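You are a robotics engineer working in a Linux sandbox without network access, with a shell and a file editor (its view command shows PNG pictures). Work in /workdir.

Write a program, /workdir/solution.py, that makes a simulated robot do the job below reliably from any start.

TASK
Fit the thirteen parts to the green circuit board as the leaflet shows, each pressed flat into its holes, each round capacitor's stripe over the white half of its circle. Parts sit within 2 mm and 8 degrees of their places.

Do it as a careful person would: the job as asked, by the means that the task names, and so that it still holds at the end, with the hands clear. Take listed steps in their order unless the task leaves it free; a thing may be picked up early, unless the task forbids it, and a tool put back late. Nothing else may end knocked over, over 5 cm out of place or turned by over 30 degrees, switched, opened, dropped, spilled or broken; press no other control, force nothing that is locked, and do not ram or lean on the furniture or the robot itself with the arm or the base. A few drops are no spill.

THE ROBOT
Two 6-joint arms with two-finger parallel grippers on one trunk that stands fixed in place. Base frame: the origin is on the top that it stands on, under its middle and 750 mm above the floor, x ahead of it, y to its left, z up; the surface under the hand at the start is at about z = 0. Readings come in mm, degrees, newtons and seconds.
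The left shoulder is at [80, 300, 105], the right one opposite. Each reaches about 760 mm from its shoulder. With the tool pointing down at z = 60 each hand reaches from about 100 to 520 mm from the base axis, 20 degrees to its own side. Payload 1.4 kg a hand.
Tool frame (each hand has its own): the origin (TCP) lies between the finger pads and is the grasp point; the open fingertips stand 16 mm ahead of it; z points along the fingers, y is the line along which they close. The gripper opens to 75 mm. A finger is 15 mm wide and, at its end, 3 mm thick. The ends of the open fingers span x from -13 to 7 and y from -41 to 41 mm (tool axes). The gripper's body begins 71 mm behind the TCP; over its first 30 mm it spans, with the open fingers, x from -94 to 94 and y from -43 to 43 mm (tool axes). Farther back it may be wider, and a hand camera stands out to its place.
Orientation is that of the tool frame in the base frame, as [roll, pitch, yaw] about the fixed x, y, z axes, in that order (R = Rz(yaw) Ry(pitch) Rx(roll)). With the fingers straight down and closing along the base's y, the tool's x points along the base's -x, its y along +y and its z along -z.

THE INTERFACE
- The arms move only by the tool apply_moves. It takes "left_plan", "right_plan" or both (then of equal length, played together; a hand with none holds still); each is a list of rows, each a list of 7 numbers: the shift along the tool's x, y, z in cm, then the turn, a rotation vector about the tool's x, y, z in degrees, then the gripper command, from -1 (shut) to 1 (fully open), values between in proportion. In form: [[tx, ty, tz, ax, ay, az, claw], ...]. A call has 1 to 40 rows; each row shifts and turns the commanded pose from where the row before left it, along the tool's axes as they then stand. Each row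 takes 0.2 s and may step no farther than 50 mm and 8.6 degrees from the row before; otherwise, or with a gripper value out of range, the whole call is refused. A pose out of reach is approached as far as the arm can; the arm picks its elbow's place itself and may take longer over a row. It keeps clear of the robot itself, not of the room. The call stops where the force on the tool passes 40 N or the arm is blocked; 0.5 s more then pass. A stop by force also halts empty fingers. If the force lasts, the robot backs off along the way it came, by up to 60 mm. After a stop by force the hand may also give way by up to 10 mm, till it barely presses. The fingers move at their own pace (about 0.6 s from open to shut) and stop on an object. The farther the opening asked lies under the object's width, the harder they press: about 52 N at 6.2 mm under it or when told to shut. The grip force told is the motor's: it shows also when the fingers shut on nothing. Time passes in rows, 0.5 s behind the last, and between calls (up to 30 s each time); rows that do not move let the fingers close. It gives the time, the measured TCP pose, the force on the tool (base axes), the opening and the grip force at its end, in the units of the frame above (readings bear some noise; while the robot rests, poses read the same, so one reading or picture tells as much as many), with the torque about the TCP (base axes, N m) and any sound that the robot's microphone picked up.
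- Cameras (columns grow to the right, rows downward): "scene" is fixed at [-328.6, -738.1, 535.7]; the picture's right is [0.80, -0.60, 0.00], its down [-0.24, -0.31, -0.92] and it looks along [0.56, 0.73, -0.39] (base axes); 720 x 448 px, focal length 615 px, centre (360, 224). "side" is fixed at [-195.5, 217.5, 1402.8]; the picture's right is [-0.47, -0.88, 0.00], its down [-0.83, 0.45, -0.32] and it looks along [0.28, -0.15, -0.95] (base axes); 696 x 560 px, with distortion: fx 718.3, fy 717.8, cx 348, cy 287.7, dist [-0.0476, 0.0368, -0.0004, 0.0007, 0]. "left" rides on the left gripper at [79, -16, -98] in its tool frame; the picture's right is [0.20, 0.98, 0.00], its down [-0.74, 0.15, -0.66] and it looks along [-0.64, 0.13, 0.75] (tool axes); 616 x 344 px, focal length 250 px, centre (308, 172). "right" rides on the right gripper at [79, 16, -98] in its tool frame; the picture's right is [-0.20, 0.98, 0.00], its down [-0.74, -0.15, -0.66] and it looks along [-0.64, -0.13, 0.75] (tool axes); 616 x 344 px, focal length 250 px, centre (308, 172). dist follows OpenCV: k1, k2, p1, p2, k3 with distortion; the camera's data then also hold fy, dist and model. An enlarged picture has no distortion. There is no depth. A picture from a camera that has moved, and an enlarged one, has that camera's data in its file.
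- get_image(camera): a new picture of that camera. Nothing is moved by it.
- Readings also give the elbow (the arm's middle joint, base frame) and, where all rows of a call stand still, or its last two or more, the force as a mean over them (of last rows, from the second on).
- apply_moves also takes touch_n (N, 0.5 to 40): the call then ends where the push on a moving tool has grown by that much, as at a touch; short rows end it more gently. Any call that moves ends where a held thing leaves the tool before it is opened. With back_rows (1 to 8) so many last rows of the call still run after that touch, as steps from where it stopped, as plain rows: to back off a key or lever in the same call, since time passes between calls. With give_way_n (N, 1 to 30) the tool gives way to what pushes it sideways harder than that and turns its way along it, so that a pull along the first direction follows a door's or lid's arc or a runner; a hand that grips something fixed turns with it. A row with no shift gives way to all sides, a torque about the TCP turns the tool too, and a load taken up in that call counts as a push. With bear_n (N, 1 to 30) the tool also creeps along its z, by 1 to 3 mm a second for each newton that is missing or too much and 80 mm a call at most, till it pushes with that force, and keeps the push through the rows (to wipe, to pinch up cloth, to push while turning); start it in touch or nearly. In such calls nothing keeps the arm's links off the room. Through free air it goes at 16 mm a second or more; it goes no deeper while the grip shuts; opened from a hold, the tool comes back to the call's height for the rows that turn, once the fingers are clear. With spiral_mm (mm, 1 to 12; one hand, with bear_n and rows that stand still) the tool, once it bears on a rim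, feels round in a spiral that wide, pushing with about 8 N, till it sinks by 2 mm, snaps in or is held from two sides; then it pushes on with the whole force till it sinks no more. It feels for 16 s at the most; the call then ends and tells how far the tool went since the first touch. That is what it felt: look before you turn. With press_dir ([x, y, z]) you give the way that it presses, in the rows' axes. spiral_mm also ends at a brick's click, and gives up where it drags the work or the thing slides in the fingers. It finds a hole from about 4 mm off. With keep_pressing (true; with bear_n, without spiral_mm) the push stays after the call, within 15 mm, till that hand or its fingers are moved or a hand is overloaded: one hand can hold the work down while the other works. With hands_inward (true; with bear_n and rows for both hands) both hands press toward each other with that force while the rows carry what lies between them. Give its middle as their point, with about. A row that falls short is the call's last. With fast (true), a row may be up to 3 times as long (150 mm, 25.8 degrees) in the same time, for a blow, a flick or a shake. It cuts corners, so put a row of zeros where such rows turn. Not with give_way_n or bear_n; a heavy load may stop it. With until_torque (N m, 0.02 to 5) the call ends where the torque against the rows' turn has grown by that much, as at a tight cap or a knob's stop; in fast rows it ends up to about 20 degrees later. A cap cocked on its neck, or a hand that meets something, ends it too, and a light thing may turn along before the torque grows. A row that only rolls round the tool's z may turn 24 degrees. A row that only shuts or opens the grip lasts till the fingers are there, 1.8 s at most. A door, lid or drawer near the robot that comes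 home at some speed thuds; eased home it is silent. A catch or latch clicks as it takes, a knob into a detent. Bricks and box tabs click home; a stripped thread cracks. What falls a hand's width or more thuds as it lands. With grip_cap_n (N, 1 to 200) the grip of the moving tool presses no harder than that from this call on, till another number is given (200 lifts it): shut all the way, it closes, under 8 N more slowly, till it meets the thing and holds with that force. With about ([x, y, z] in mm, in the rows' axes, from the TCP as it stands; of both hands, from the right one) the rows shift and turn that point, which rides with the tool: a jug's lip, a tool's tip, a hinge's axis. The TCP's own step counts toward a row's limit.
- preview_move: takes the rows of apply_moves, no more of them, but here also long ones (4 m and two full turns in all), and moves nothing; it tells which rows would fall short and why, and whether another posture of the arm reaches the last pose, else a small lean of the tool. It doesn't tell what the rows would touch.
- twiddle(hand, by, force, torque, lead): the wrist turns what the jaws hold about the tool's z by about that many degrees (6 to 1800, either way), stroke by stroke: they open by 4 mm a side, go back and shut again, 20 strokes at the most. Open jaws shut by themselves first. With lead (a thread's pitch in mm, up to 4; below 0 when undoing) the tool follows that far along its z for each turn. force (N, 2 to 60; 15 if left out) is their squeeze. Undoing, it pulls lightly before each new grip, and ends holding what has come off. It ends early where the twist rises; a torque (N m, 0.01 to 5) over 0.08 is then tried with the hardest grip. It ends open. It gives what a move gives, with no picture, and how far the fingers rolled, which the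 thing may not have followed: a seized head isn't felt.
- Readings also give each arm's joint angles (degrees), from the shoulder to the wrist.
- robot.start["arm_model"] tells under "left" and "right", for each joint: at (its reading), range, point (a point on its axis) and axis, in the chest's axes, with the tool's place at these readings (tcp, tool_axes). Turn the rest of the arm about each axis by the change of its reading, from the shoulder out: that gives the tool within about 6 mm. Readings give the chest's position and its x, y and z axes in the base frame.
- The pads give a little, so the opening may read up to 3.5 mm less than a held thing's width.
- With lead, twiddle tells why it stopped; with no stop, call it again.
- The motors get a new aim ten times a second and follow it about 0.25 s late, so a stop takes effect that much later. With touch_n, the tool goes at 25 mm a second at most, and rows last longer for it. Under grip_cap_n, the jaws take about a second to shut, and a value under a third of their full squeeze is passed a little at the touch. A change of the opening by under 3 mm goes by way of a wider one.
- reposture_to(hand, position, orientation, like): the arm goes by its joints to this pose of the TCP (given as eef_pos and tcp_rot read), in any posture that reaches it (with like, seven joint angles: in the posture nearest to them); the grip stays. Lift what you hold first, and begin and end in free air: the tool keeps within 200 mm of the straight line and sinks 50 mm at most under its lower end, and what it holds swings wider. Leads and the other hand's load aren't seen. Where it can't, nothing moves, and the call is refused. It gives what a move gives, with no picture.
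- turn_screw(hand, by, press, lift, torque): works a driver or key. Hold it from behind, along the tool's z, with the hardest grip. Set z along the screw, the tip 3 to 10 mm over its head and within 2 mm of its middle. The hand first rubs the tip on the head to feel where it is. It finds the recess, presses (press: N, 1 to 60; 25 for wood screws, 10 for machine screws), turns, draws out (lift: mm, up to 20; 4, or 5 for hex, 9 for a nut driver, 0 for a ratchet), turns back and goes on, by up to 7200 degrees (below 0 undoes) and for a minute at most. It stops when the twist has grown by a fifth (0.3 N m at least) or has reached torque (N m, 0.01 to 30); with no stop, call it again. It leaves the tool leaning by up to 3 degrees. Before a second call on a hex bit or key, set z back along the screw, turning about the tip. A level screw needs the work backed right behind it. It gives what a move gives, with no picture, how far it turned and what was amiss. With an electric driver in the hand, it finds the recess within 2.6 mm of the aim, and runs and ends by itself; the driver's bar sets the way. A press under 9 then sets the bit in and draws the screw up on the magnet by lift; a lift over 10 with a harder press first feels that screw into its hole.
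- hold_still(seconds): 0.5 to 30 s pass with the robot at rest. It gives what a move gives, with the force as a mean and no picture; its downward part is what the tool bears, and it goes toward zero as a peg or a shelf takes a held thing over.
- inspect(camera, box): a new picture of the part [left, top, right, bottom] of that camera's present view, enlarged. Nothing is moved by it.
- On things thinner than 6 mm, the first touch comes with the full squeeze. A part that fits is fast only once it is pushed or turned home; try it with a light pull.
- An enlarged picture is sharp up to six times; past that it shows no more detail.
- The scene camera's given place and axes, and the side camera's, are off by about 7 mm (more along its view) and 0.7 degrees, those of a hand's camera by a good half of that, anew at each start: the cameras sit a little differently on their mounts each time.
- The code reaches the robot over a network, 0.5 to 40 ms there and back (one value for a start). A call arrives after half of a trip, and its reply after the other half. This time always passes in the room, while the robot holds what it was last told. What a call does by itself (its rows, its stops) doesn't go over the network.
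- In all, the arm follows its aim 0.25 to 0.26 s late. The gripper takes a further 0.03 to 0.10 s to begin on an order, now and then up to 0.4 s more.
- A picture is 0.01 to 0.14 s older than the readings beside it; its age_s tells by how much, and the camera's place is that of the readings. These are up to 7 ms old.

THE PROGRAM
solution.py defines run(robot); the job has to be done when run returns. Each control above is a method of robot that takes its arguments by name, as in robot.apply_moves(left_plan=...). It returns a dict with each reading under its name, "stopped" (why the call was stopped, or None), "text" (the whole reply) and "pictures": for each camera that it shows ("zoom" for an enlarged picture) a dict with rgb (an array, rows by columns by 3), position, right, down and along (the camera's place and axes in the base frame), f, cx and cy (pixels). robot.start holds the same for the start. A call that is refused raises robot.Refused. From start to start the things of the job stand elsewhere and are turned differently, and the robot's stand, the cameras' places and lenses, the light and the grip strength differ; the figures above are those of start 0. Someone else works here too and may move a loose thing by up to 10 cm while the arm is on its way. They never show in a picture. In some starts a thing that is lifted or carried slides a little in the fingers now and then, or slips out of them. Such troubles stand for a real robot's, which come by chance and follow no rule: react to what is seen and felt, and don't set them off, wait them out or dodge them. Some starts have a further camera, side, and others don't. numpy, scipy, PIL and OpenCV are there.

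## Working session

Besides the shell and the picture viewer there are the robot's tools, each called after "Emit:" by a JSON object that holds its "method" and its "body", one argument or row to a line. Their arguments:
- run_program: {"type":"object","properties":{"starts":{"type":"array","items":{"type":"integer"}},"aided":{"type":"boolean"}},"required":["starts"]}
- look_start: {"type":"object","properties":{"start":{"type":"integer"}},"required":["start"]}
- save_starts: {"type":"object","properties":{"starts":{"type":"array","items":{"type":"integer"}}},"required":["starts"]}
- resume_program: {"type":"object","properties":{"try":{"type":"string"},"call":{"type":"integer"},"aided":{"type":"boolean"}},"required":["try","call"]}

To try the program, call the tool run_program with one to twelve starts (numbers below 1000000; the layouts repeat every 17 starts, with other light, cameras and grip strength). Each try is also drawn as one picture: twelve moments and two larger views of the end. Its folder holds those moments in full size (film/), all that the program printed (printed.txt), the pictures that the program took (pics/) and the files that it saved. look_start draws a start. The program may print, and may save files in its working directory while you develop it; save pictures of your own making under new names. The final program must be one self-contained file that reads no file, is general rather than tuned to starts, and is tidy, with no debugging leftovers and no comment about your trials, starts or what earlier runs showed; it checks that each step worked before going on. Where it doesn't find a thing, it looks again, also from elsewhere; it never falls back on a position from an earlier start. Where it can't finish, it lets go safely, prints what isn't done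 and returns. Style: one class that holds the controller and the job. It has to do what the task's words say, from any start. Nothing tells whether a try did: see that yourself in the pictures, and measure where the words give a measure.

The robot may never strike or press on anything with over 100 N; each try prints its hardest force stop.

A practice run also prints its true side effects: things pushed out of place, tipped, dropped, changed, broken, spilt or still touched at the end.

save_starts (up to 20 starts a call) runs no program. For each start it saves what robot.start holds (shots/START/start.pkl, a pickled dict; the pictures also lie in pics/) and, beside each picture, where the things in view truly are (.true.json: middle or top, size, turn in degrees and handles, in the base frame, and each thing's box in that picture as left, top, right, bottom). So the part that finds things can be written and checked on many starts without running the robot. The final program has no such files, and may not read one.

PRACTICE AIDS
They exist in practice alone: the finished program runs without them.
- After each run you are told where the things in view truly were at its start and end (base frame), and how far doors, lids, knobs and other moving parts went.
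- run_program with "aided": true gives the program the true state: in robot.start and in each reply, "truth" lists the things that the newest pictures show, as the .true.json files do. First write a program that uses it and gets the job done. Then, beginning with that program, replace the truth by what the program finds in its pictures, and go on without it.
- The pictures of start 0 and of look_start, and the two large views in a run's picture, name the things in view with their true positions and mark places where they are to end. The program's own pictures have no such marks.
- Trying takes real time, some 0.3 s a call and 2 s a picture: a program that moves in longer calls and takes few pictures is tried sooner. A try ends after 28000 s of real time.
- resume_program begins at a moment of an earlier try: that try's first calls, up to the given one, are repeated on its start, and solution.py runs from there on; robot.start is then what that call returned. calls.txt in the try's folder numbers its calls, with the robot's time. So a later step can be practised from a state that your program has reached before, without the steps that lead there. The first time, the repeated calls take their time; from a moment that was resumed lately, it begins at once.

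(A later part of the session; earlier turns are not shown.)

```bash
cd /workdir && ls -la . src runs && wc -l src/*.py *.py
```

```text
.:
total 280
drwxr-xr-x  9 agent agent  4096 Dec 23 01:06 .
drwxr-xr-x 22 root  root   4096 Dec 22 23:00 ..
drwxr-xr-x  2 agent agent  4096 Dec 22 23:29 __pycache__
-rw-r--r--  1 agent agent  1810 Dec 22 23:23 ba0.py
-rw-r--r--  1 agent agent  5388 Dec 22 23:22 brd0.py
-rw-r--r--  1 agent agent   247 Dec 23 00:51 build.py
-rw-r--r--  1 agent agent  1930 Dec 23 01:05 dev.py
-rw-r--r--  1 agent agent  1722 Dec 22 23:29 devcal.py
-rw-r--r--  1 agent agent  5511 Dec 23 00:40 dims.py
-rw-r--r--  1 agent agent   797 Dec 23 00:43 fing.py
-rw-r--r--  1 agent agent  1051 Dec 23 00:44 fing2.py
-rw-r--r--  1 agent agent   801 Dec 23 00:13 fr.py
-rw-r--r--  1 agent agent  1100 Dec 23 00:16 ho.py
-rw-r--r--  1 agent agent  1325 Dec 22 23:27 hyst.py
-rw-r--r--  1 agent agent  1504 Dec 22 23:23 kfit.py
-rw-r--r--  1 agent agent  1819 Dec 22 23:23 kfit2.py
-rw-r--r--  1 agent agent  1915 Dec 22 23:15 kin.py
-rw-r--r--  1 agent agent   769 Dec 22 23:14 mont.py
-rw-r--r--  1 agent agent  2048 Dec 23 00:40 optdim.py
drwxr-xr-x  2 agent agent  4096 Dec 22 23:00 pics
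-rw-r--r--  1 agent agent  1711 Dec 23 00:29 por.py
-rw-r--r--  1 agent agent  1342 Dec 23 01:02 prep8.py
-rw-r--r--  1 agent agent  3936 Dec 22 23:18 rig.py
drwxr-xr-x 24 agent agent  4096 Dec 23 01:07 runs
drwxr-xr-x 17 agent agent  4096 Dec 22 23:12 shots
-rw-r--r--  1 agent agent 79404 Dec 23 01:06 solution.py
drwxr-xr-x  2 agent agent  4096 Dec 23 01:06 src
drwxr-xr-x  3 agent agent  4096 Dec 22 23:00 start0
-rw-r--r--  1 agent agent   770 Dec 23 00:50 t_board.py
-rw-r--r--  1 agent agent  1019 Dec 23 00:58 t_cal.py
-rw-r--r--  1 agent agent  4045 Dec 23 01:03 t_cal10.py
-rw-r--r--  1 agent agent   819 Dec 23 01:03 t_cal11.py
-rw-r--r--  1 agent agent  2589 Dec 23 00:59 t_cal2.py
-rw-r--r--  1 agent agent  4375 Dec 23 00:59 t_cal3.py
-rw-r--r--  1 agent agent   775 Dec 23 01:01 t_cal4.py
-rw-r--r--  1 agent agent   838 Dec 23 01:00 t_cal5.py
-rw-r--r--  1 agent agent   754 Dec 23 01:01 t_cal6.py
-rw-r--r--  1 agent agent   673 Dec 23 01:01 t_cal7.py
-rw-r--r--  1 agent agent   868 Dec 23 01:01 t_cal8.py
-rw-r--r--  1 agent agent  1816 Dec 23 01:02 t_cal9.py
-rw-r--r--  1 agent agent  1428 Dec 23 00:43 t_fit.py
drwxr-xr-x  2 agent agent  4096 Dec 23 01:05 tmp
-rw-r--r--  1 agent agent  1818 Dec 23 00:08 views.py
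-rw-r--r--  1 agent agent   737 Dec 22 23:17 vis0.py
-rw-r--r--  1 agent agent  2580 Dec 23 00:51 x_cal.py
-rw-r--r--  1 agent agent  7771 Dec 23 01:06 x_ins.py

runs:
total 96
drwxr-xr-x 24 agent agent 4096 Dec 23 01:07 .
drwxr-xr-x  9 agent agent 4096 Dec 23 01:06 ..
drwxr-xr-x  3 agent agent 4096 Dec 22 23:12 002_start1
drwxr-xr-x  4 agent agent 4096 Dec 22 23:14 003_start0
drwxr-xr-x  4 agent agent 4096 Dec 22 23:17 004_start0
drwxr-xr-x  4 agent agent 4096 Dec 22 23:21 005_start0
drwxr-xr-x  4 agent agent 4096 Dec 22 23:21 005_start1
drwxr-xr-x  4 agent agent 4096 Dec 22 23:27 006_start0
drwxr-xr-x  4 agent agent 4096 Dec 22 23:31 007_start0
drwxr-xr-x  4 agent agent 4096 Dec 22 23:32 007_start1
drwxr-xr-x  4 agent agent 4096 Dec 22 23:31 007_start2
drwxr-xr-x  4 agent agent 4096 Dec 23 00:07 008_start0
drwxr-xr-x  4 agent agent 4096 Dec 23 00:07 008_start1
drwxr-xr-x  4 agent agent 4096 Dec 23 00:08 008_start2
drwxr-xr-x  4 agent agent 4096 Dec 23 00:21 009_start0
drwxr-xr-x  4 agent agent 4096 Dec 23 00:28 010_start2
drwxr-xr-x  4 agent agent 4096 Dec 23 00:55 011_start0
drwxr-xr-x  4 agent agent 4096 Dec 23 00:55 011_start14
drwxr-xr-x  4 agent agent 4096 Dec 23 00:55 011_start23
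drwxr-xr-x  4 agent agent 4096 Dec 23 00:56 011_start27
drwxr-xr-x  4 agent agent 4096 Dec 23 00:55 011_start3
drwxr-xr-x  4 agent agent 4096 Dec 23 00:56 011_start4
drwxr-xr-x  4 agent agent 4096 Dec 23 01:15 012_start0
drwxr-xr-x  4 agent agent 4096 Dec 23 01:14 012_start23

src:
total 100
drwxr-xr-x 2 agent agent  4096 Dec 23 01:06 .
drwxr-xr-x 9 agent agent  4096 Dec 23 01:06 ..
-rw-r--r-- 1 agent agent  6653 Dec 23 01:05 a_geom.py
-rw-r--r-- 1 agent agent  5141 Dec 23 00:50 b_shapes.py
-rw-r--r-- 1 agent agent  8488 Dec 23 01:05 c_parts.py
-rw-r--r-- 1 agent agent  7109 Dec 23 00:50 d_fit.py
-rw-r--r-- 1 agent agent 11013 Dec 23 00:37 e_search.py
-rw-r--r-- 1 agent agent  5489 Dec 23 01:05 f_board.py
-rw-r--r-- 1 agent agent  4763 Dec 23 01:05 g_space.py
-rw-r--r-- 1 agent agent  3891 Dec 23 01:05 h_errors.py
-rw-r--r-- 1 agent agent  3879 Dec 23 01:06 i_grasps.py
-rw-r--r-- 1 agent agent 12346 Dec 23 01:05 m_control.py
-rw-r--r-- 1 agent agent  2859 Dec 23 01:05 n_calibrate.py
   178 src/a_geom.py
   102 src/b_shapes.py
   138 src/c_parts.py
   138 src/d_fit.py
   210 src/e_search.py
   108 src/f_board.py
    95 src/g_space.py
    67 src/h_errors.py
    81 src/i_grasps.py
   237 src/m_control.py
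    57 src/n_calibrate.py
    33 ba0.py
    89 brd0.py
     4 build.py
    24 dev.py
    29 devcal.py
    59 dims.py
    14 fing.py
    24 fing2.py
    13 fr.py
    16 ho.py
    24 hyst.py
    18 kfit.py
    36 kfit2.py
    41 kin.py
    13 mont.py
    36 optdim.py
    25 por.py
    17 prep8.py
    65 rig.py
  1490 solution.py
    11 t_board.py
    18 t_cal.py
    53 t_cal10.py
    11 t_cal11.py
    39 t_cal2.py
    61 t_cal3.py
     6 t_cal4.py
    14 t_cal5.py
     9 t_cal6.py
     9 t_cal7.py
    15 t_cal8.py
    21 t_cal9.py
    21 t_fit.py
    30 views.py
    16 vis0.py
    43 x_cal.py
    77 x_ins.py
  3935 total
```

```bash
cd /workdir && cat src/a_geom.py src/b_shapes.py src/c_parts.py
```

```text
import time
from functools import lru_cache
from types import SimpleNamespace as Record

import cv2
import numpy as np
from scipy.spatial import ConvexHull
from scipy.spatial.transform import Rotation

# Units: millimetres and degrees. A pose is a 4 x 4 matrix; most helpers take stacks of them.
HANDS = ("left", "right")
SIDE = {"left": 1.0, "right": -1.0}
OTHER = {"left": "right", "right": "left"}
UP = np.array([0.0, 0.0, 1.0])


# ---------------------------------------------------------------- poses

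def unit(v):
    v = np.asarray(v, float)
    return v / np.maximum(np.linalg.norm(v, axis=-1, keepdims=True), 1e-12)


def rot(vec):
    """Rotation matrices of rotation vectors."""
    vec = np.radians(np.asarray(vec, float))
    if vec.ndim == 1:
        return cv2.Rodrigues(vec)[0]
    return Rotation.from_rotvec(vec.reshape(-1, 3)).as_matrix().reshape(vec.shape + (3,))


def rotvec(R):
    """Rotation vectors of rotation matrices or poses."""
    R = np.asarray(R)[..., :3, :3]
    return Rotation.from_matrix(R.reshape(-1, 3, 3)).as_rotvec(degrees=True).reshape(R.shape[:-1])


def pose(R=None, p=(0, 0, 0)):
    R = np.eye(3) if R is None else np.asarray(R, float)
    p = np.asarray(p, float)
    T = np.zeros(np.broadcast_shapes(R.shape[:-2], p.shape[:-1]) + (4, 4))
    T[..., :3, :3], T[..., :3, 3], T[..., 3, 3] = R, p, 1.0
    return T


def shift(*p):
    return pose(None, np.ravel(p))


def turn(*vec):
    return pose(rot(np.ravel(vec)))


def twist(x):
    """Pose of six numbers: a shift and a rotation vector."""
    x = np.asarray(x, float)
    return pose(rot(x[..., 3:]), x[..., :3])


def untwist(T):
    return np.concatenate([T[..., :3, 3], rotvec(T)], -1)


def inv(T):
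    R = np.swapaxes(T[..., :3, :3], -1, -2)
    return pose(R, -(R @ T[..., :3, 3:])[..., 0])


def carry(T, points):
    """Points (n x 3) taken through a pose or a stack of poses."""
    return np.asarray(points, float) @ np.swapaxes(T[..., :3, :3], -1, -2) + T[..., None, :3, 3]


def angle_between(A, B):
    trace = np.einsum("...ij,...ij->...", A[..., :3, :3], B[..., :3, :3])
    return np.degrees(np.arccos(np.clip((trace - 1) / 2, -1, 1)))


def distance(A, B):
    return np.linalg.norm(A[..., :3, 3] - B[..., :3, 3], axis=-1)


def blend(A, B, t):
    """Poses on the straight way from A to B at the fractions t."""
    t = np.asarray(t, float)[:, None]
    return pose(A[:3, :3] @ rot(t * rotvec(inv(A) @ B)), A[:3, 3] + t * (B[:3, 3] - A[:3, 3]))


def wrap(degrees):
    return (degrees + 180.0) % 360.0 - 180.0


# ---------------------------------------------------------------- the arms

BASE_X, BASE_Y, SHOULDER_X, SHOULDER_Z = 60.0, 300.0, 20.0, 105.0
UPPER_ARM, FOREARM, WRIST = 264.0, (245.0, 60.0), 74.0
WRIST_TO_TCP = np.array([44.0, 0.0, 166.3])
JOINT_LOW = np.array([-148.0, -88.0, 2.0, -88.0, 2.0, -118.0])
JOINT_HIGH = np.array([173.0, 118.0, 175.0, 88.0, 178.0, 118.0])
JOINT_COLUMNS = [0, 1, 3, 4, 5, 6]
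TOOL_AXES = np.array([[0.0, 0.0, 1.0], [0.0, 1.0, 0.0], [-1.0, 0.0, 0.0]])
TOOL_DOWN = np.diag([-1.0, 1.0, -1.0])


def axis_rot(axis, degrees):
    a = np.radians(degrees)
    c, s = np.cos(a), np.sin(a)
    i, j = (axis + 1) % 3, (axis + 2) % 3
    R = np.zeros(np.shape(a) + (3, 3))
    R[..., axis, axis], R[..., i, i], R[..., j, j], R[..., j, i], R[..., i, j] = 1.0, c, c, s, -s
    return R


def chain(hand, q):
    """Tool pose, a point on each joint's axis, and the axes, at the joint angles q."""
    q = np.asarray(q, float)
    s = SIDE[hand]
    R0 = axis_rot(2, -s * q[..., 0])
    R1 = R0 @ axis_rot(1, q[..., 1])
    R2 = R0 @ axis_rot(1, q[..., 1] + q[..., 2] - 90)
    R3 = R0 @ axis_rot(1, q[..., 1] + q[..., 2] + q[..., 3] - 90)
    R4 = R3 @ axis_rot(2, s * (q[..., 4] - 90))
    R5 = R4 @ axis_rot(0, -s * q[..., 5]) @ TOOL_AXES
    base = np.broadcast_to([BASE_X, s * BASE_Y, SHOULDER_Z], R0.shape[:-1])
    shoulder = base + SHOULDER_X * R0[..., 0]
    elbow = shoulder + UPPER_ARM * R1[..., 2]
    pitch = elbow + FOREARM[0] * R2[..., 0] + FOREARM[1] * R2[..., 2]
    wrist = pitch + WRIST * R3[..., 0]
    points = np.stack([base, shoulder, elbow, pitch, wrist, wrist], -2)
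    axes = np.stack([-s * R0[..., 2], R0[..., 1], R0[..., 1], R0[..., 1], s * R3[..., 2], -s * R4[..., 0]], -2)
    return pose(R5, wrist + R5 @ WRIST_TO_TCP), points, axes


def forward(hand, q):
    return chain(hand, q)[0]


def inverse(hand, T):
    """Joint angles of tool poses, and how far these lie inside the joints' ranges (below 0: outside)."""
    s = SIDE[hand]
    R = T[..., :3, :3]
    wrist = T[..., :3, 3] - R @ WRIST_TO_TCP - [BASE_X, s * BASE_Y, SHOULDER_Z]
    yaw = np.degrees(np.arctan2(wrist[..., 1], wrist[..., 0]))
    local = axis_rot(2, -yaw) @ R @ TOOL_AXES.T
    swing = np.degrees(np.arcsin(np.clip(local[..., 1, 0], -1, 1)))
    pitch = 70 + wrap(np.degrees(np.arctan2(-local[..., 2, 0], local[..., 0, 0])) - 70)
    roll = np.degrees(np.arctan2(-local[..., 1, 2], local[..., 1, 1]))
    out = np.hypot(wrist[..., 0], wrist[..., 1]) - SHOULDER_X - WRIST * np.cos(np.radians(pitch))
    rise = wrist[..., 2] + WRIST * np.sin(np.radians(pitch))
    fore = np.hypot(*FOREARM)
    cosine = (out ** 2 + rise ** 2 - UPPER_ARM ** 2 - fore ** 2) / (2 * UPPER_ARM * fore)
    bend = np.arccos(np.clip(cosine, -1, 1))
    lean = np.degrees(np.arctan2(out, rise) - np.arctan2(fore * np.sin(bend), UPPER_ARM + fore * np.cos(bend)))
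    elbow = np.degrees(bend + np.arctan2(FOREARM[1], FOREARM[0]))
    q = np.stack([-s * yaw, lean, elbow, pitch + 90 - lean - elbow, 90 + s * swing, -s * roll], -1)
    room = np.minimum(q - JOINT_LOW, JOINT_HIGH - q).min(-1)
    return q, np.minimum(room, np.where(np.abs(cosine) < 1, np.degrees(bend) - 12, -1e3 * np.abs(cosine)))


def gravity_torque(hand, q):
    """Rough torque (N m) of the arm's own weight about each joint."""
    T, points, axes = chain(hand, q)
    grip = carry(T, [[-40, 0, -85]])[..., 0, :]
    centres = [(points[..., k, :] + points[..., k + 1, :]) / 2 for k in (1, 2, 3)] + [points[..., 5, :], grip]
    torque = np.zeros(np.shape(q))
    for last, (mass, centre) in enumerate(zip((1.2, 0.9, 0.45, 0.4, 0.6), centres), 2):
        lever = np.cross(centre[..., None, :] - points, -UP)
        torque[..., :last] += 9.81e-3 * mass * (lever * axes).sum(-1)[..., :last]
    return torque


def camera_mount(hand):
    """The hand camera's designed pose in the tool frame."""
    s = SIDE[hand]
    right = unit([0.2030 * s, 0.9792, 0.0])
    along = unit([-0.6429, 0.1333 * s, 0.7543])
    along = unit(along - right * (along @ right))
    return pose(np.stack([right, np.cross(along, right), along], 1), [79.0, -16.0 * s, -98.0])


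# ---------------------------------------------------------------- shapes

PAINTS = ("dark", "metal", "light", "yellow", "blue", "green", "cream", "copper", "red")
PIN_LENGTH, PIN_RADIUS = 4.7, 0.48


def corners(x, y, z):
    """The corners of a box; each span is a pair or a half width."""
    spans = [(-s, s) if np.isscalar(s) else s for s in (x, y, z)]
    return np.array(np.meshgrid(*spans, indexing="ij"), float).reshape(3, -1).T


def bevelled(x, y, z, bevel):
    points = corners(x, y, z)
    inward = bevel * np.sign(points.mean(0) - points)
    return np.concatenate([points + inward * keep for keep in 1 - np.eye(3)])


def lathe(profile, at=(0, 0, 0), axis=2, sides=32):
    """The points of a round body, from (radius, height) pairs."""
    a = (np.arange(sides) + 0.5) * 2 * np.pi / sides
    rings = [np.c_[r * np.cos(a), r * np.sin(a), np.full(sides, h)] for r, h in profile]
    return np.roll(np.concatenate(rings), axis + 1, axis=1) + at


def faces_of(points):
    """The planes that bound a convex body: rows (n, d), with n . x + d below 0 inside."""
    return np.unique(ConvexHull(points).equations.round(5), axis=0)


def bundle(bodies):
    """Convex bodies, each given by its planes, packed for ray tests."""
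    return Record(planes=np.concatenate(bodies).astype(np.float32), first=np.cumsum([0] + [len(b) for b in bodies[:-1]]))


def hidden(pack, points, eye, grow):
    """Which points a packed set of bodies, grown by a margin, hides from the eye."""
    normals, offsets = pack.planes[:, :3], pack.planes[:, 3:] - np.float32(grow)
    here = normals @ points.T.astype(np.float32) + offsets
    there = normals @ eye.astype(np.float32)[:, None] + offsets
    crossing = here / (here - there + np.float32(1e-9))
    enter = np.where(here > 0, np.where(there > 0, 2, crossing), 0)
    leave = np.where(there > 0, crossing, 1)
    return (np.maximum.reduceat(enter, pack.first) < np.minimum.reduceat(leave, pack.first)).any(0)


def piece(points, paint, outline=1.0, crease=0.4, hides=True):
    """A convex piece of a model. Its outline and its creases count by these weights."""
    return Record(points=np.asarray(points, float), paint=paint, outline=outline, crease=crease, hides=hides)


def pins(*places):
    profile = [(0.1, -PIN_LENGTH), (PIN_RADIUS, 1.2 - PIN_LENGTH), (PIN_RADIUS, 0.0)]
    return [piece(lathe(profile, (x, y, 0), sides=8), "metal", 1.6, 0.0, False) for x, y in places]


def mark(start, end, normal):
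    """A line between two paints on a model's face, as rows of its edge table."""
    count = max(1, round(np.linalg.norm(end - start) / 0.9))
    points = start + (np.arange(count)[:, None] + 0.5) / count * (end - start)
    return np.c_[points, np.tile(np.r_[unit(end - start), normal, normal, 0.0, 1.2], (count, 1))]


def build_model(pieces, marks=(), spacing=0.9):
    """Sample points on the edges and the faces of the pieces.

    An edge row holds a point, a direction, the two faces' normals, and its weights as outline and as crease.
    A spot row holds a point, a normal, an area and a paint.
    """
    edges, spots = list(marks), []
    rng = np.random.default_rng(0)
    for p in pieces:
        hull = ConvexHull(p.points)
        normals = hull.equations[:, :3]
        one, corner = np.divmod(np.arange(hull.neighbors.size), 3)
        two = hull.neighbors.ravel()
        fold = (normals[one] * normals[two]).sum(1)
        keep = (one < two) & (fold < 0.9995)
        one, two, corner, fold = one[keep], two[keep], corner[keep], fold[keep]
        start = p.points[hull.simplices[one, (corner + 1) % 3]]
        along = p.points[hull.simplices[one, (corner + 2) % 3]] - start
        length = np.linalg.norm(along, axis=1)
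        count = np.maximum(1, np.round(length / spacing)).astype(int)
        k = np.repeat(np.arange(len(count)), count)
        t = (np.arange(len(k)) - (np.cumsum(count) - count)[k] + 0.5) / count[k]
        share = np.minimum(length / count, 2 * spacing)[k] * (length[k] > 0.35)
        edges.append(np.c_[start[k] + t[:, None] * along[k], unit(along)[k], normals[one[k]], normals[two[k]],
                           share * p.outline, share * p.crease * (fold[k] < 0.85)])
        triangles = p.points[hull.simplices]
        area = np.linalg.norm(np.cross(triangles[:, 1] - triangles[:, 0], triangles[:, 2] - triangles[:, 0]), axis=1) / 2
        count = int(np.ceil(area.sum() / 4))
        k = np.searchsorted(np.cumsum(area), (np.arange(count) + 0.5) * area.sum() / count)
        places = np.einsum("nc,ncd->nd", rng.dirichlet(np.ones(3), count), triangles[k])
        spots.append(np.c_[places, normals[k], np.full(count, area.sum() / count), np.full(count, PAINTS.index(p.paint))])
    edges, spots = np.concatenate(edges), np.concatenate(spots)
    cloud = np.concatenate([p.points for p in pieces])
    middle = (cloud.min(0) + cloud.max(0)) / 2
    return Record(edges=edges[edges[:, 12] + edges[:, 13] > 0], spots=spots, middle=middle, sketches=None, line_width=0.0,
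                  radius=np.linalg.norm(cloud - middle, axis=1).max(),
                  body=bundle([faces_of(p.points) for p in pieces if p.hides]))


# ---------------------------------------------------------------- the parts and the fingers

# For each kind: the size of its body, its pins, the paint that marks it out, and whether it is round.
# A part's origin is the middle of its underside; fitted, its axes are the board's.
KINDS = {"terminal": ((12, 16, 15), ((-2, -3.8), (-2, 3.8)), "green", False),
         "inlet": ((16, 24, 15), ((5, -4.3), (5, 4.3)), "dark", False),
         "varistor": ((8, 18, 20), ((0, -3.8), (0, 3.8)), "blue", False),
         "film capacitor": ((10, 26, 19), ((0, -11), (0, 11)), "yellow", False),
         "coil": ((13.2, 13.2, 22), ((-3, 0), (3, 0)), "copper", True),
         "choke": ((24, 18, 23.5), ((-6.5, -5), (6.5, -5), (-6.5, 5), (6.5, 5)), "copper", False),
         "small capacitor": ((12.6, 12.6, 25), ((-2.5, 0), (2.5, 0)), "green", True),
         "transformer": ((36, 38, 30), ((-8, 15), (8, 15), (-13, -15), (13, -15)), "yellow", False),
         "large capacitor": ((25, 25, 32), ((-5, 0), (5, 0)), "dark", True),
         "silver heat sink": ((36, 14, 32), ((-14, 1), (14, 1), (0, -4.6)), "metal", False),
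         "black heat sink": ((36, 14, 32), ((-14, 1), (14, 1), (0, -4.6)), "dark", False)}
STRIPE = 36.0


def capacitor_model(radius, height, disc, sleeve, stripe, legs):
    """A can with a crimped rim and a bright lid, its stripe toward -x."""
    can = [(radius - 0.55, 2.75), (radius, 3.6), (radius, height - 0.75), (radius - 0.75, height)]
    rim = [(radius - 0.75, 0.0), (radius, 0.75), (radius, 2.0), (radius - 0.55, 2.75)]
    pieces = [piece(lathe(can), sleeve), piece(lathe(rim), sleeve, crease=0.0),
              piece(lathe([(disc, height - 1), (disc, height + 0.15)]), "light", 1.2, 1.2, False)]
    marks = []
    for out in axis_rot(2, [180 - STRIPE, 180 + STRIPE])[:, :, 0]:
        side, lid = out * (radius + 0.1), UP * (height + 0.1)
        marks += [mark(side + 3.8 * UP, side + (height - 0.8) * UP, out), mark(lid + disc * out, lid + (radius - 0.8) * out, UP)]
    model = build_model(pieces + legs, marks)
    x, y, z = model.spots[:, :3].T
    out = np.hypot(x, y)
    model.spots[(x < -out * np.cos(np.radians(STRIPE))) & (out > disc) & (z > 0.2), 7] = PAINTS.index(stripe)
    return model


def part_model(name):
    """What a kind of part looks like."""
    legs, paint = pins(*KINDS[name][1]), KINDS[name][2]
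    if name == "small capacitor":
        return capacitor_model(6.4, 25.2, 4.0, paint, "cream", legs)
    if name == "large capacitor":
        return capacitor_model(12.5, 32.1, 7.8, paint, "light", legs)
    if name == "film capacitor":
        pieces = [piece(bevelled(5.02, 13.05, (0, 19.35), 0.8), paint)]
    elif name == "varistor":
        pieces = [piece(bevelled(4.02, 9.04, (0, 20.35), 0.8), paint)]
    elif name == "terminal":
        pieces = [piece(bevelled(6.04, 8.05, (0, 15.3), 0.8), paint)]
        for y in (-3.83, 3.83):
            pieces += [piece(lathe([(2.5, 14.5), (2.5, 15.6)], (-2, y, 0), sides=12), "metal", 1.2, 1.2, False),
                       piece(corners((5, 6.15), (y - 2.2, y + 2.2), (2.5, 8.1)), "dark", 1.2, 1.2, False)]
    elif name == "inlet":
        pieces = [piece(bevelled((-1, 8.03), 12.05, (0, 15.2), 0.5), paint),
                  piece(bevelled((-8.03, -1), 12.05, (0, 15.2), 0.25), paint),
                  piece(corners((-8.1, -7), 10.1, (3.0, 13.0)), paint, 0.7, 0.7, False)]
        pieces += [piece(corners((3, 8.25), (y - 1.45, y + 1.45), (0, 15.4)), "metal", 1.2, 0.3, False) for y in (-4.3, 4.3)]
    elif name == "choke":
        pieces = [piece(bevelled(12.03, 9.03, (0, 3.2), 0.3), "dark"), piece(bevelled(12.1, 2.5, (20.5, 23.55), 0.3), "dark")]
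        pieces += [piece(corners((x - 0.5, x + 0.5), 9, (3.2, 20.4)), "dark", 0.7, 0.2) for x in (-8.8, 0, 8.8)]
        pieces += [piece(lathe([(8.1, x - 3.9), (8.1, x + 3.9)], (0, 0, 11.8), 0, 24), paint) for x in (-4.4, 4.4)]
        pieces += [piece(corners((x - 1.2, x + 1.2), 2.5, (3.2, 20.5)), "dark", 0.7, 0.3) for x in (-10.7, 10.7)]
    elif name == "transformer":
        pieces = [piece(bevelled(17, 19, (0, 4.8), 0.4), "dark"), piece(bevelled(18, 13, (4.8, 30.1), 1.2), paint),
                  piece(np.r_[corners(11.1, 12.4, (7, 26.8)), corners(6.5, 17.6, (10, 24))], paint, 0.4, 0.0),
                  piece(lathe([(2.8, 29), (2.8, 30.3)], (-12, -9.25, 0), sides=16), "red", 3.0, 3.0, False)]
    elif name == "coil":
        pieces = [piece(lathe([(6.15, 0), (6.55, 0.4), (6.55, 2.7)]), "dark"),
                  piece(lathe([(6.5, 2.7), (6.5, 18.7)]), paint, crease=0.1),
                  piece(lathe([(4.1, 18.7), (4.1, 21.35), (3.6, 21.85)], sides=24), "dark")]
    else:
        pieces = [piece(bevelled(18, (-2.2, 0.6), (0, 32.15), 0.2), paint), piece(bevelled(7.8, (-6.9, -2.2), (4, 24.2), 0.3), "dark"),
                  piece(lathe([(2.6, -7.9), (2.6, -6.9)], (0, 0, 19.4), 1, 16), "metal", hides=False)]
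        pieces += [piece(corners((x - 0.6, x + 0.6), (0.6, 6.85), (0, 32.15)), paint, 0.5, 0.15) for x in np.linspace(-17.4, 17.4, 7)]
        pieces += [piece(corners((x - 0.5, x + 0.5), (-4.9, -4.3), (0, 4)), "metal", 0.4, 0.0, False) for x in (-5.4, 0, 5.4)]
    return build_model(pieces + legs)


def resting_poses(cloud, weight_at):
    """The poses in which a convex body stays put on a level floor."""
    hull = ConvexHull(cloud)
    poses = []
    for plane in np.unique(hull.equations.round(4), axis=0):
        face = cloud[np.abs(cloud @ plane[:3] + plane[3]) < 0.02]
        axis = np.cross(plane[:3], -UP)
        tilt = np.degrees(np.arccos(np.clip(-plane[2], -1, 1)))
        T = pose(rot(tilt * (unit(axis) if np.linalg.norm(axis) > 1e-6 else np.array([1.0, 0, 0]))), [0, 0, -plane[3]])
        outline = cv2.convexHull(carry(T, face)[:, :2].astype(np.float32))
        if cv2.pointPolygonTest(outline, tuple(carry(T, [weight_at])[0, :2]), True) > 0.3:
            poses.append(T)
    return np.array(poses)


def build_kind(name):
    size, places, paint, is_round = KINDS[name]
    size = np.array(size, float)
    centre = np.array([0, 0, size[2] / 2])
    flips = [(0, 0, 0), (180, 0, 0)] + ([] if is_round else [(0, 180, 0), (0, 0, 180)])
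    twins = twist([(0, 0, 0) + f for f in flips])
    if is_round:
        twins = (twins[:, None] @ pose(axis_rot(2, np.arange(0, 360, 10.0)))).reshape(-1, 4, 4)
        body = lathe([(size[0] / 2, 0), (size[0] / 2, size[2])], sides=12)
    else:
        body = corners(size[0] / 2, size[1] / 2, (0, size[2]))
        for axis in range(3):
            if abs(size[axis - 1] - size[axis - 2]) < 2.5:
                twins = np.concatenate([twins, twins @ turn(90 * np.eye(3)[axis])])
    tips = np.array([(x, y, -PIN_LENGTH) for x, y in places])
    rests = resting_poses(np.r_[body, tips], centre)
    if name == "large capacitor":
        rests = np.concatenate([rests, [shift(0, 0, PIN_LENGTH)] * 4])
    low, high = np.r_[-size[:2] / 2, -PIN_LENGTH], size * (0.5, 0.5, 1)
    cells = np.ceil((high - low) / 14).astype(int)
    middles = low + (np.indices(cells).reshape(3, -1).T + 0.5) * (high - low) / cells
    balls = np.c_[middles, np.full(len(middles), 0.42 * np.linalg.norm((high - low) / cells))]
    either_way = name in ("film capacitor", "varistor", "coil", "choke")
    return Record(name=name, size=size, centre=centre, paint=paint, round=is_round, body=body, tips=tips, balls=balls,
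                  model=part_model(name), twins=shift(centre) @ twins @ shift(-centre),
                  rests=np.concatenate([rests, [np.eye(4)]]), symmetries=pose(axis_rot(2, [0.0, 180.0][:1 + either_way])))


# Cuts through a finger from its tip back: z, least and most x, and y of its inner and outer face beyond half the opening.
FINGER = np.array([(16.0, -4.6, 7.0, 0.0, 1.8), (0.2, -19.0, 7.3, 0.05, 4.4), (-13.0, -29.4, 7.4, 0.7, 6.6),
                   (-31.0, -47.8, 7.6, 1.8, 14.0), (-44.0, -69.0, 7.8, 2.6, 20.0), (-53.0, -94.0, 8.0, 3.2, 24.0),
                   (-70.0, -94.0, 8.0, 4.0, 24.0)])
OPEN = 75.0


def finger_points(width, side, cuts):
    return np.array([(x, side * (width / 2 + y), z) for z, *spans in FINGER[cuts] for x in spans[:2] for y in spans[2:]])


@lru_cache(maxsize=None)
def finger_screen(width):
    """The fingers and the gripper's body as convex bodies in the tool frame."""
    bodies = [finger_points(width, side, cuts) for side in (-1, 1) for cuts in ([0, 1, 2], [2, 3], [3, 4, 5, 6])]
    return bundle([faces_of(b) for b in bodies + [corners((-94, 7), 43, (-95, -62))]])
```

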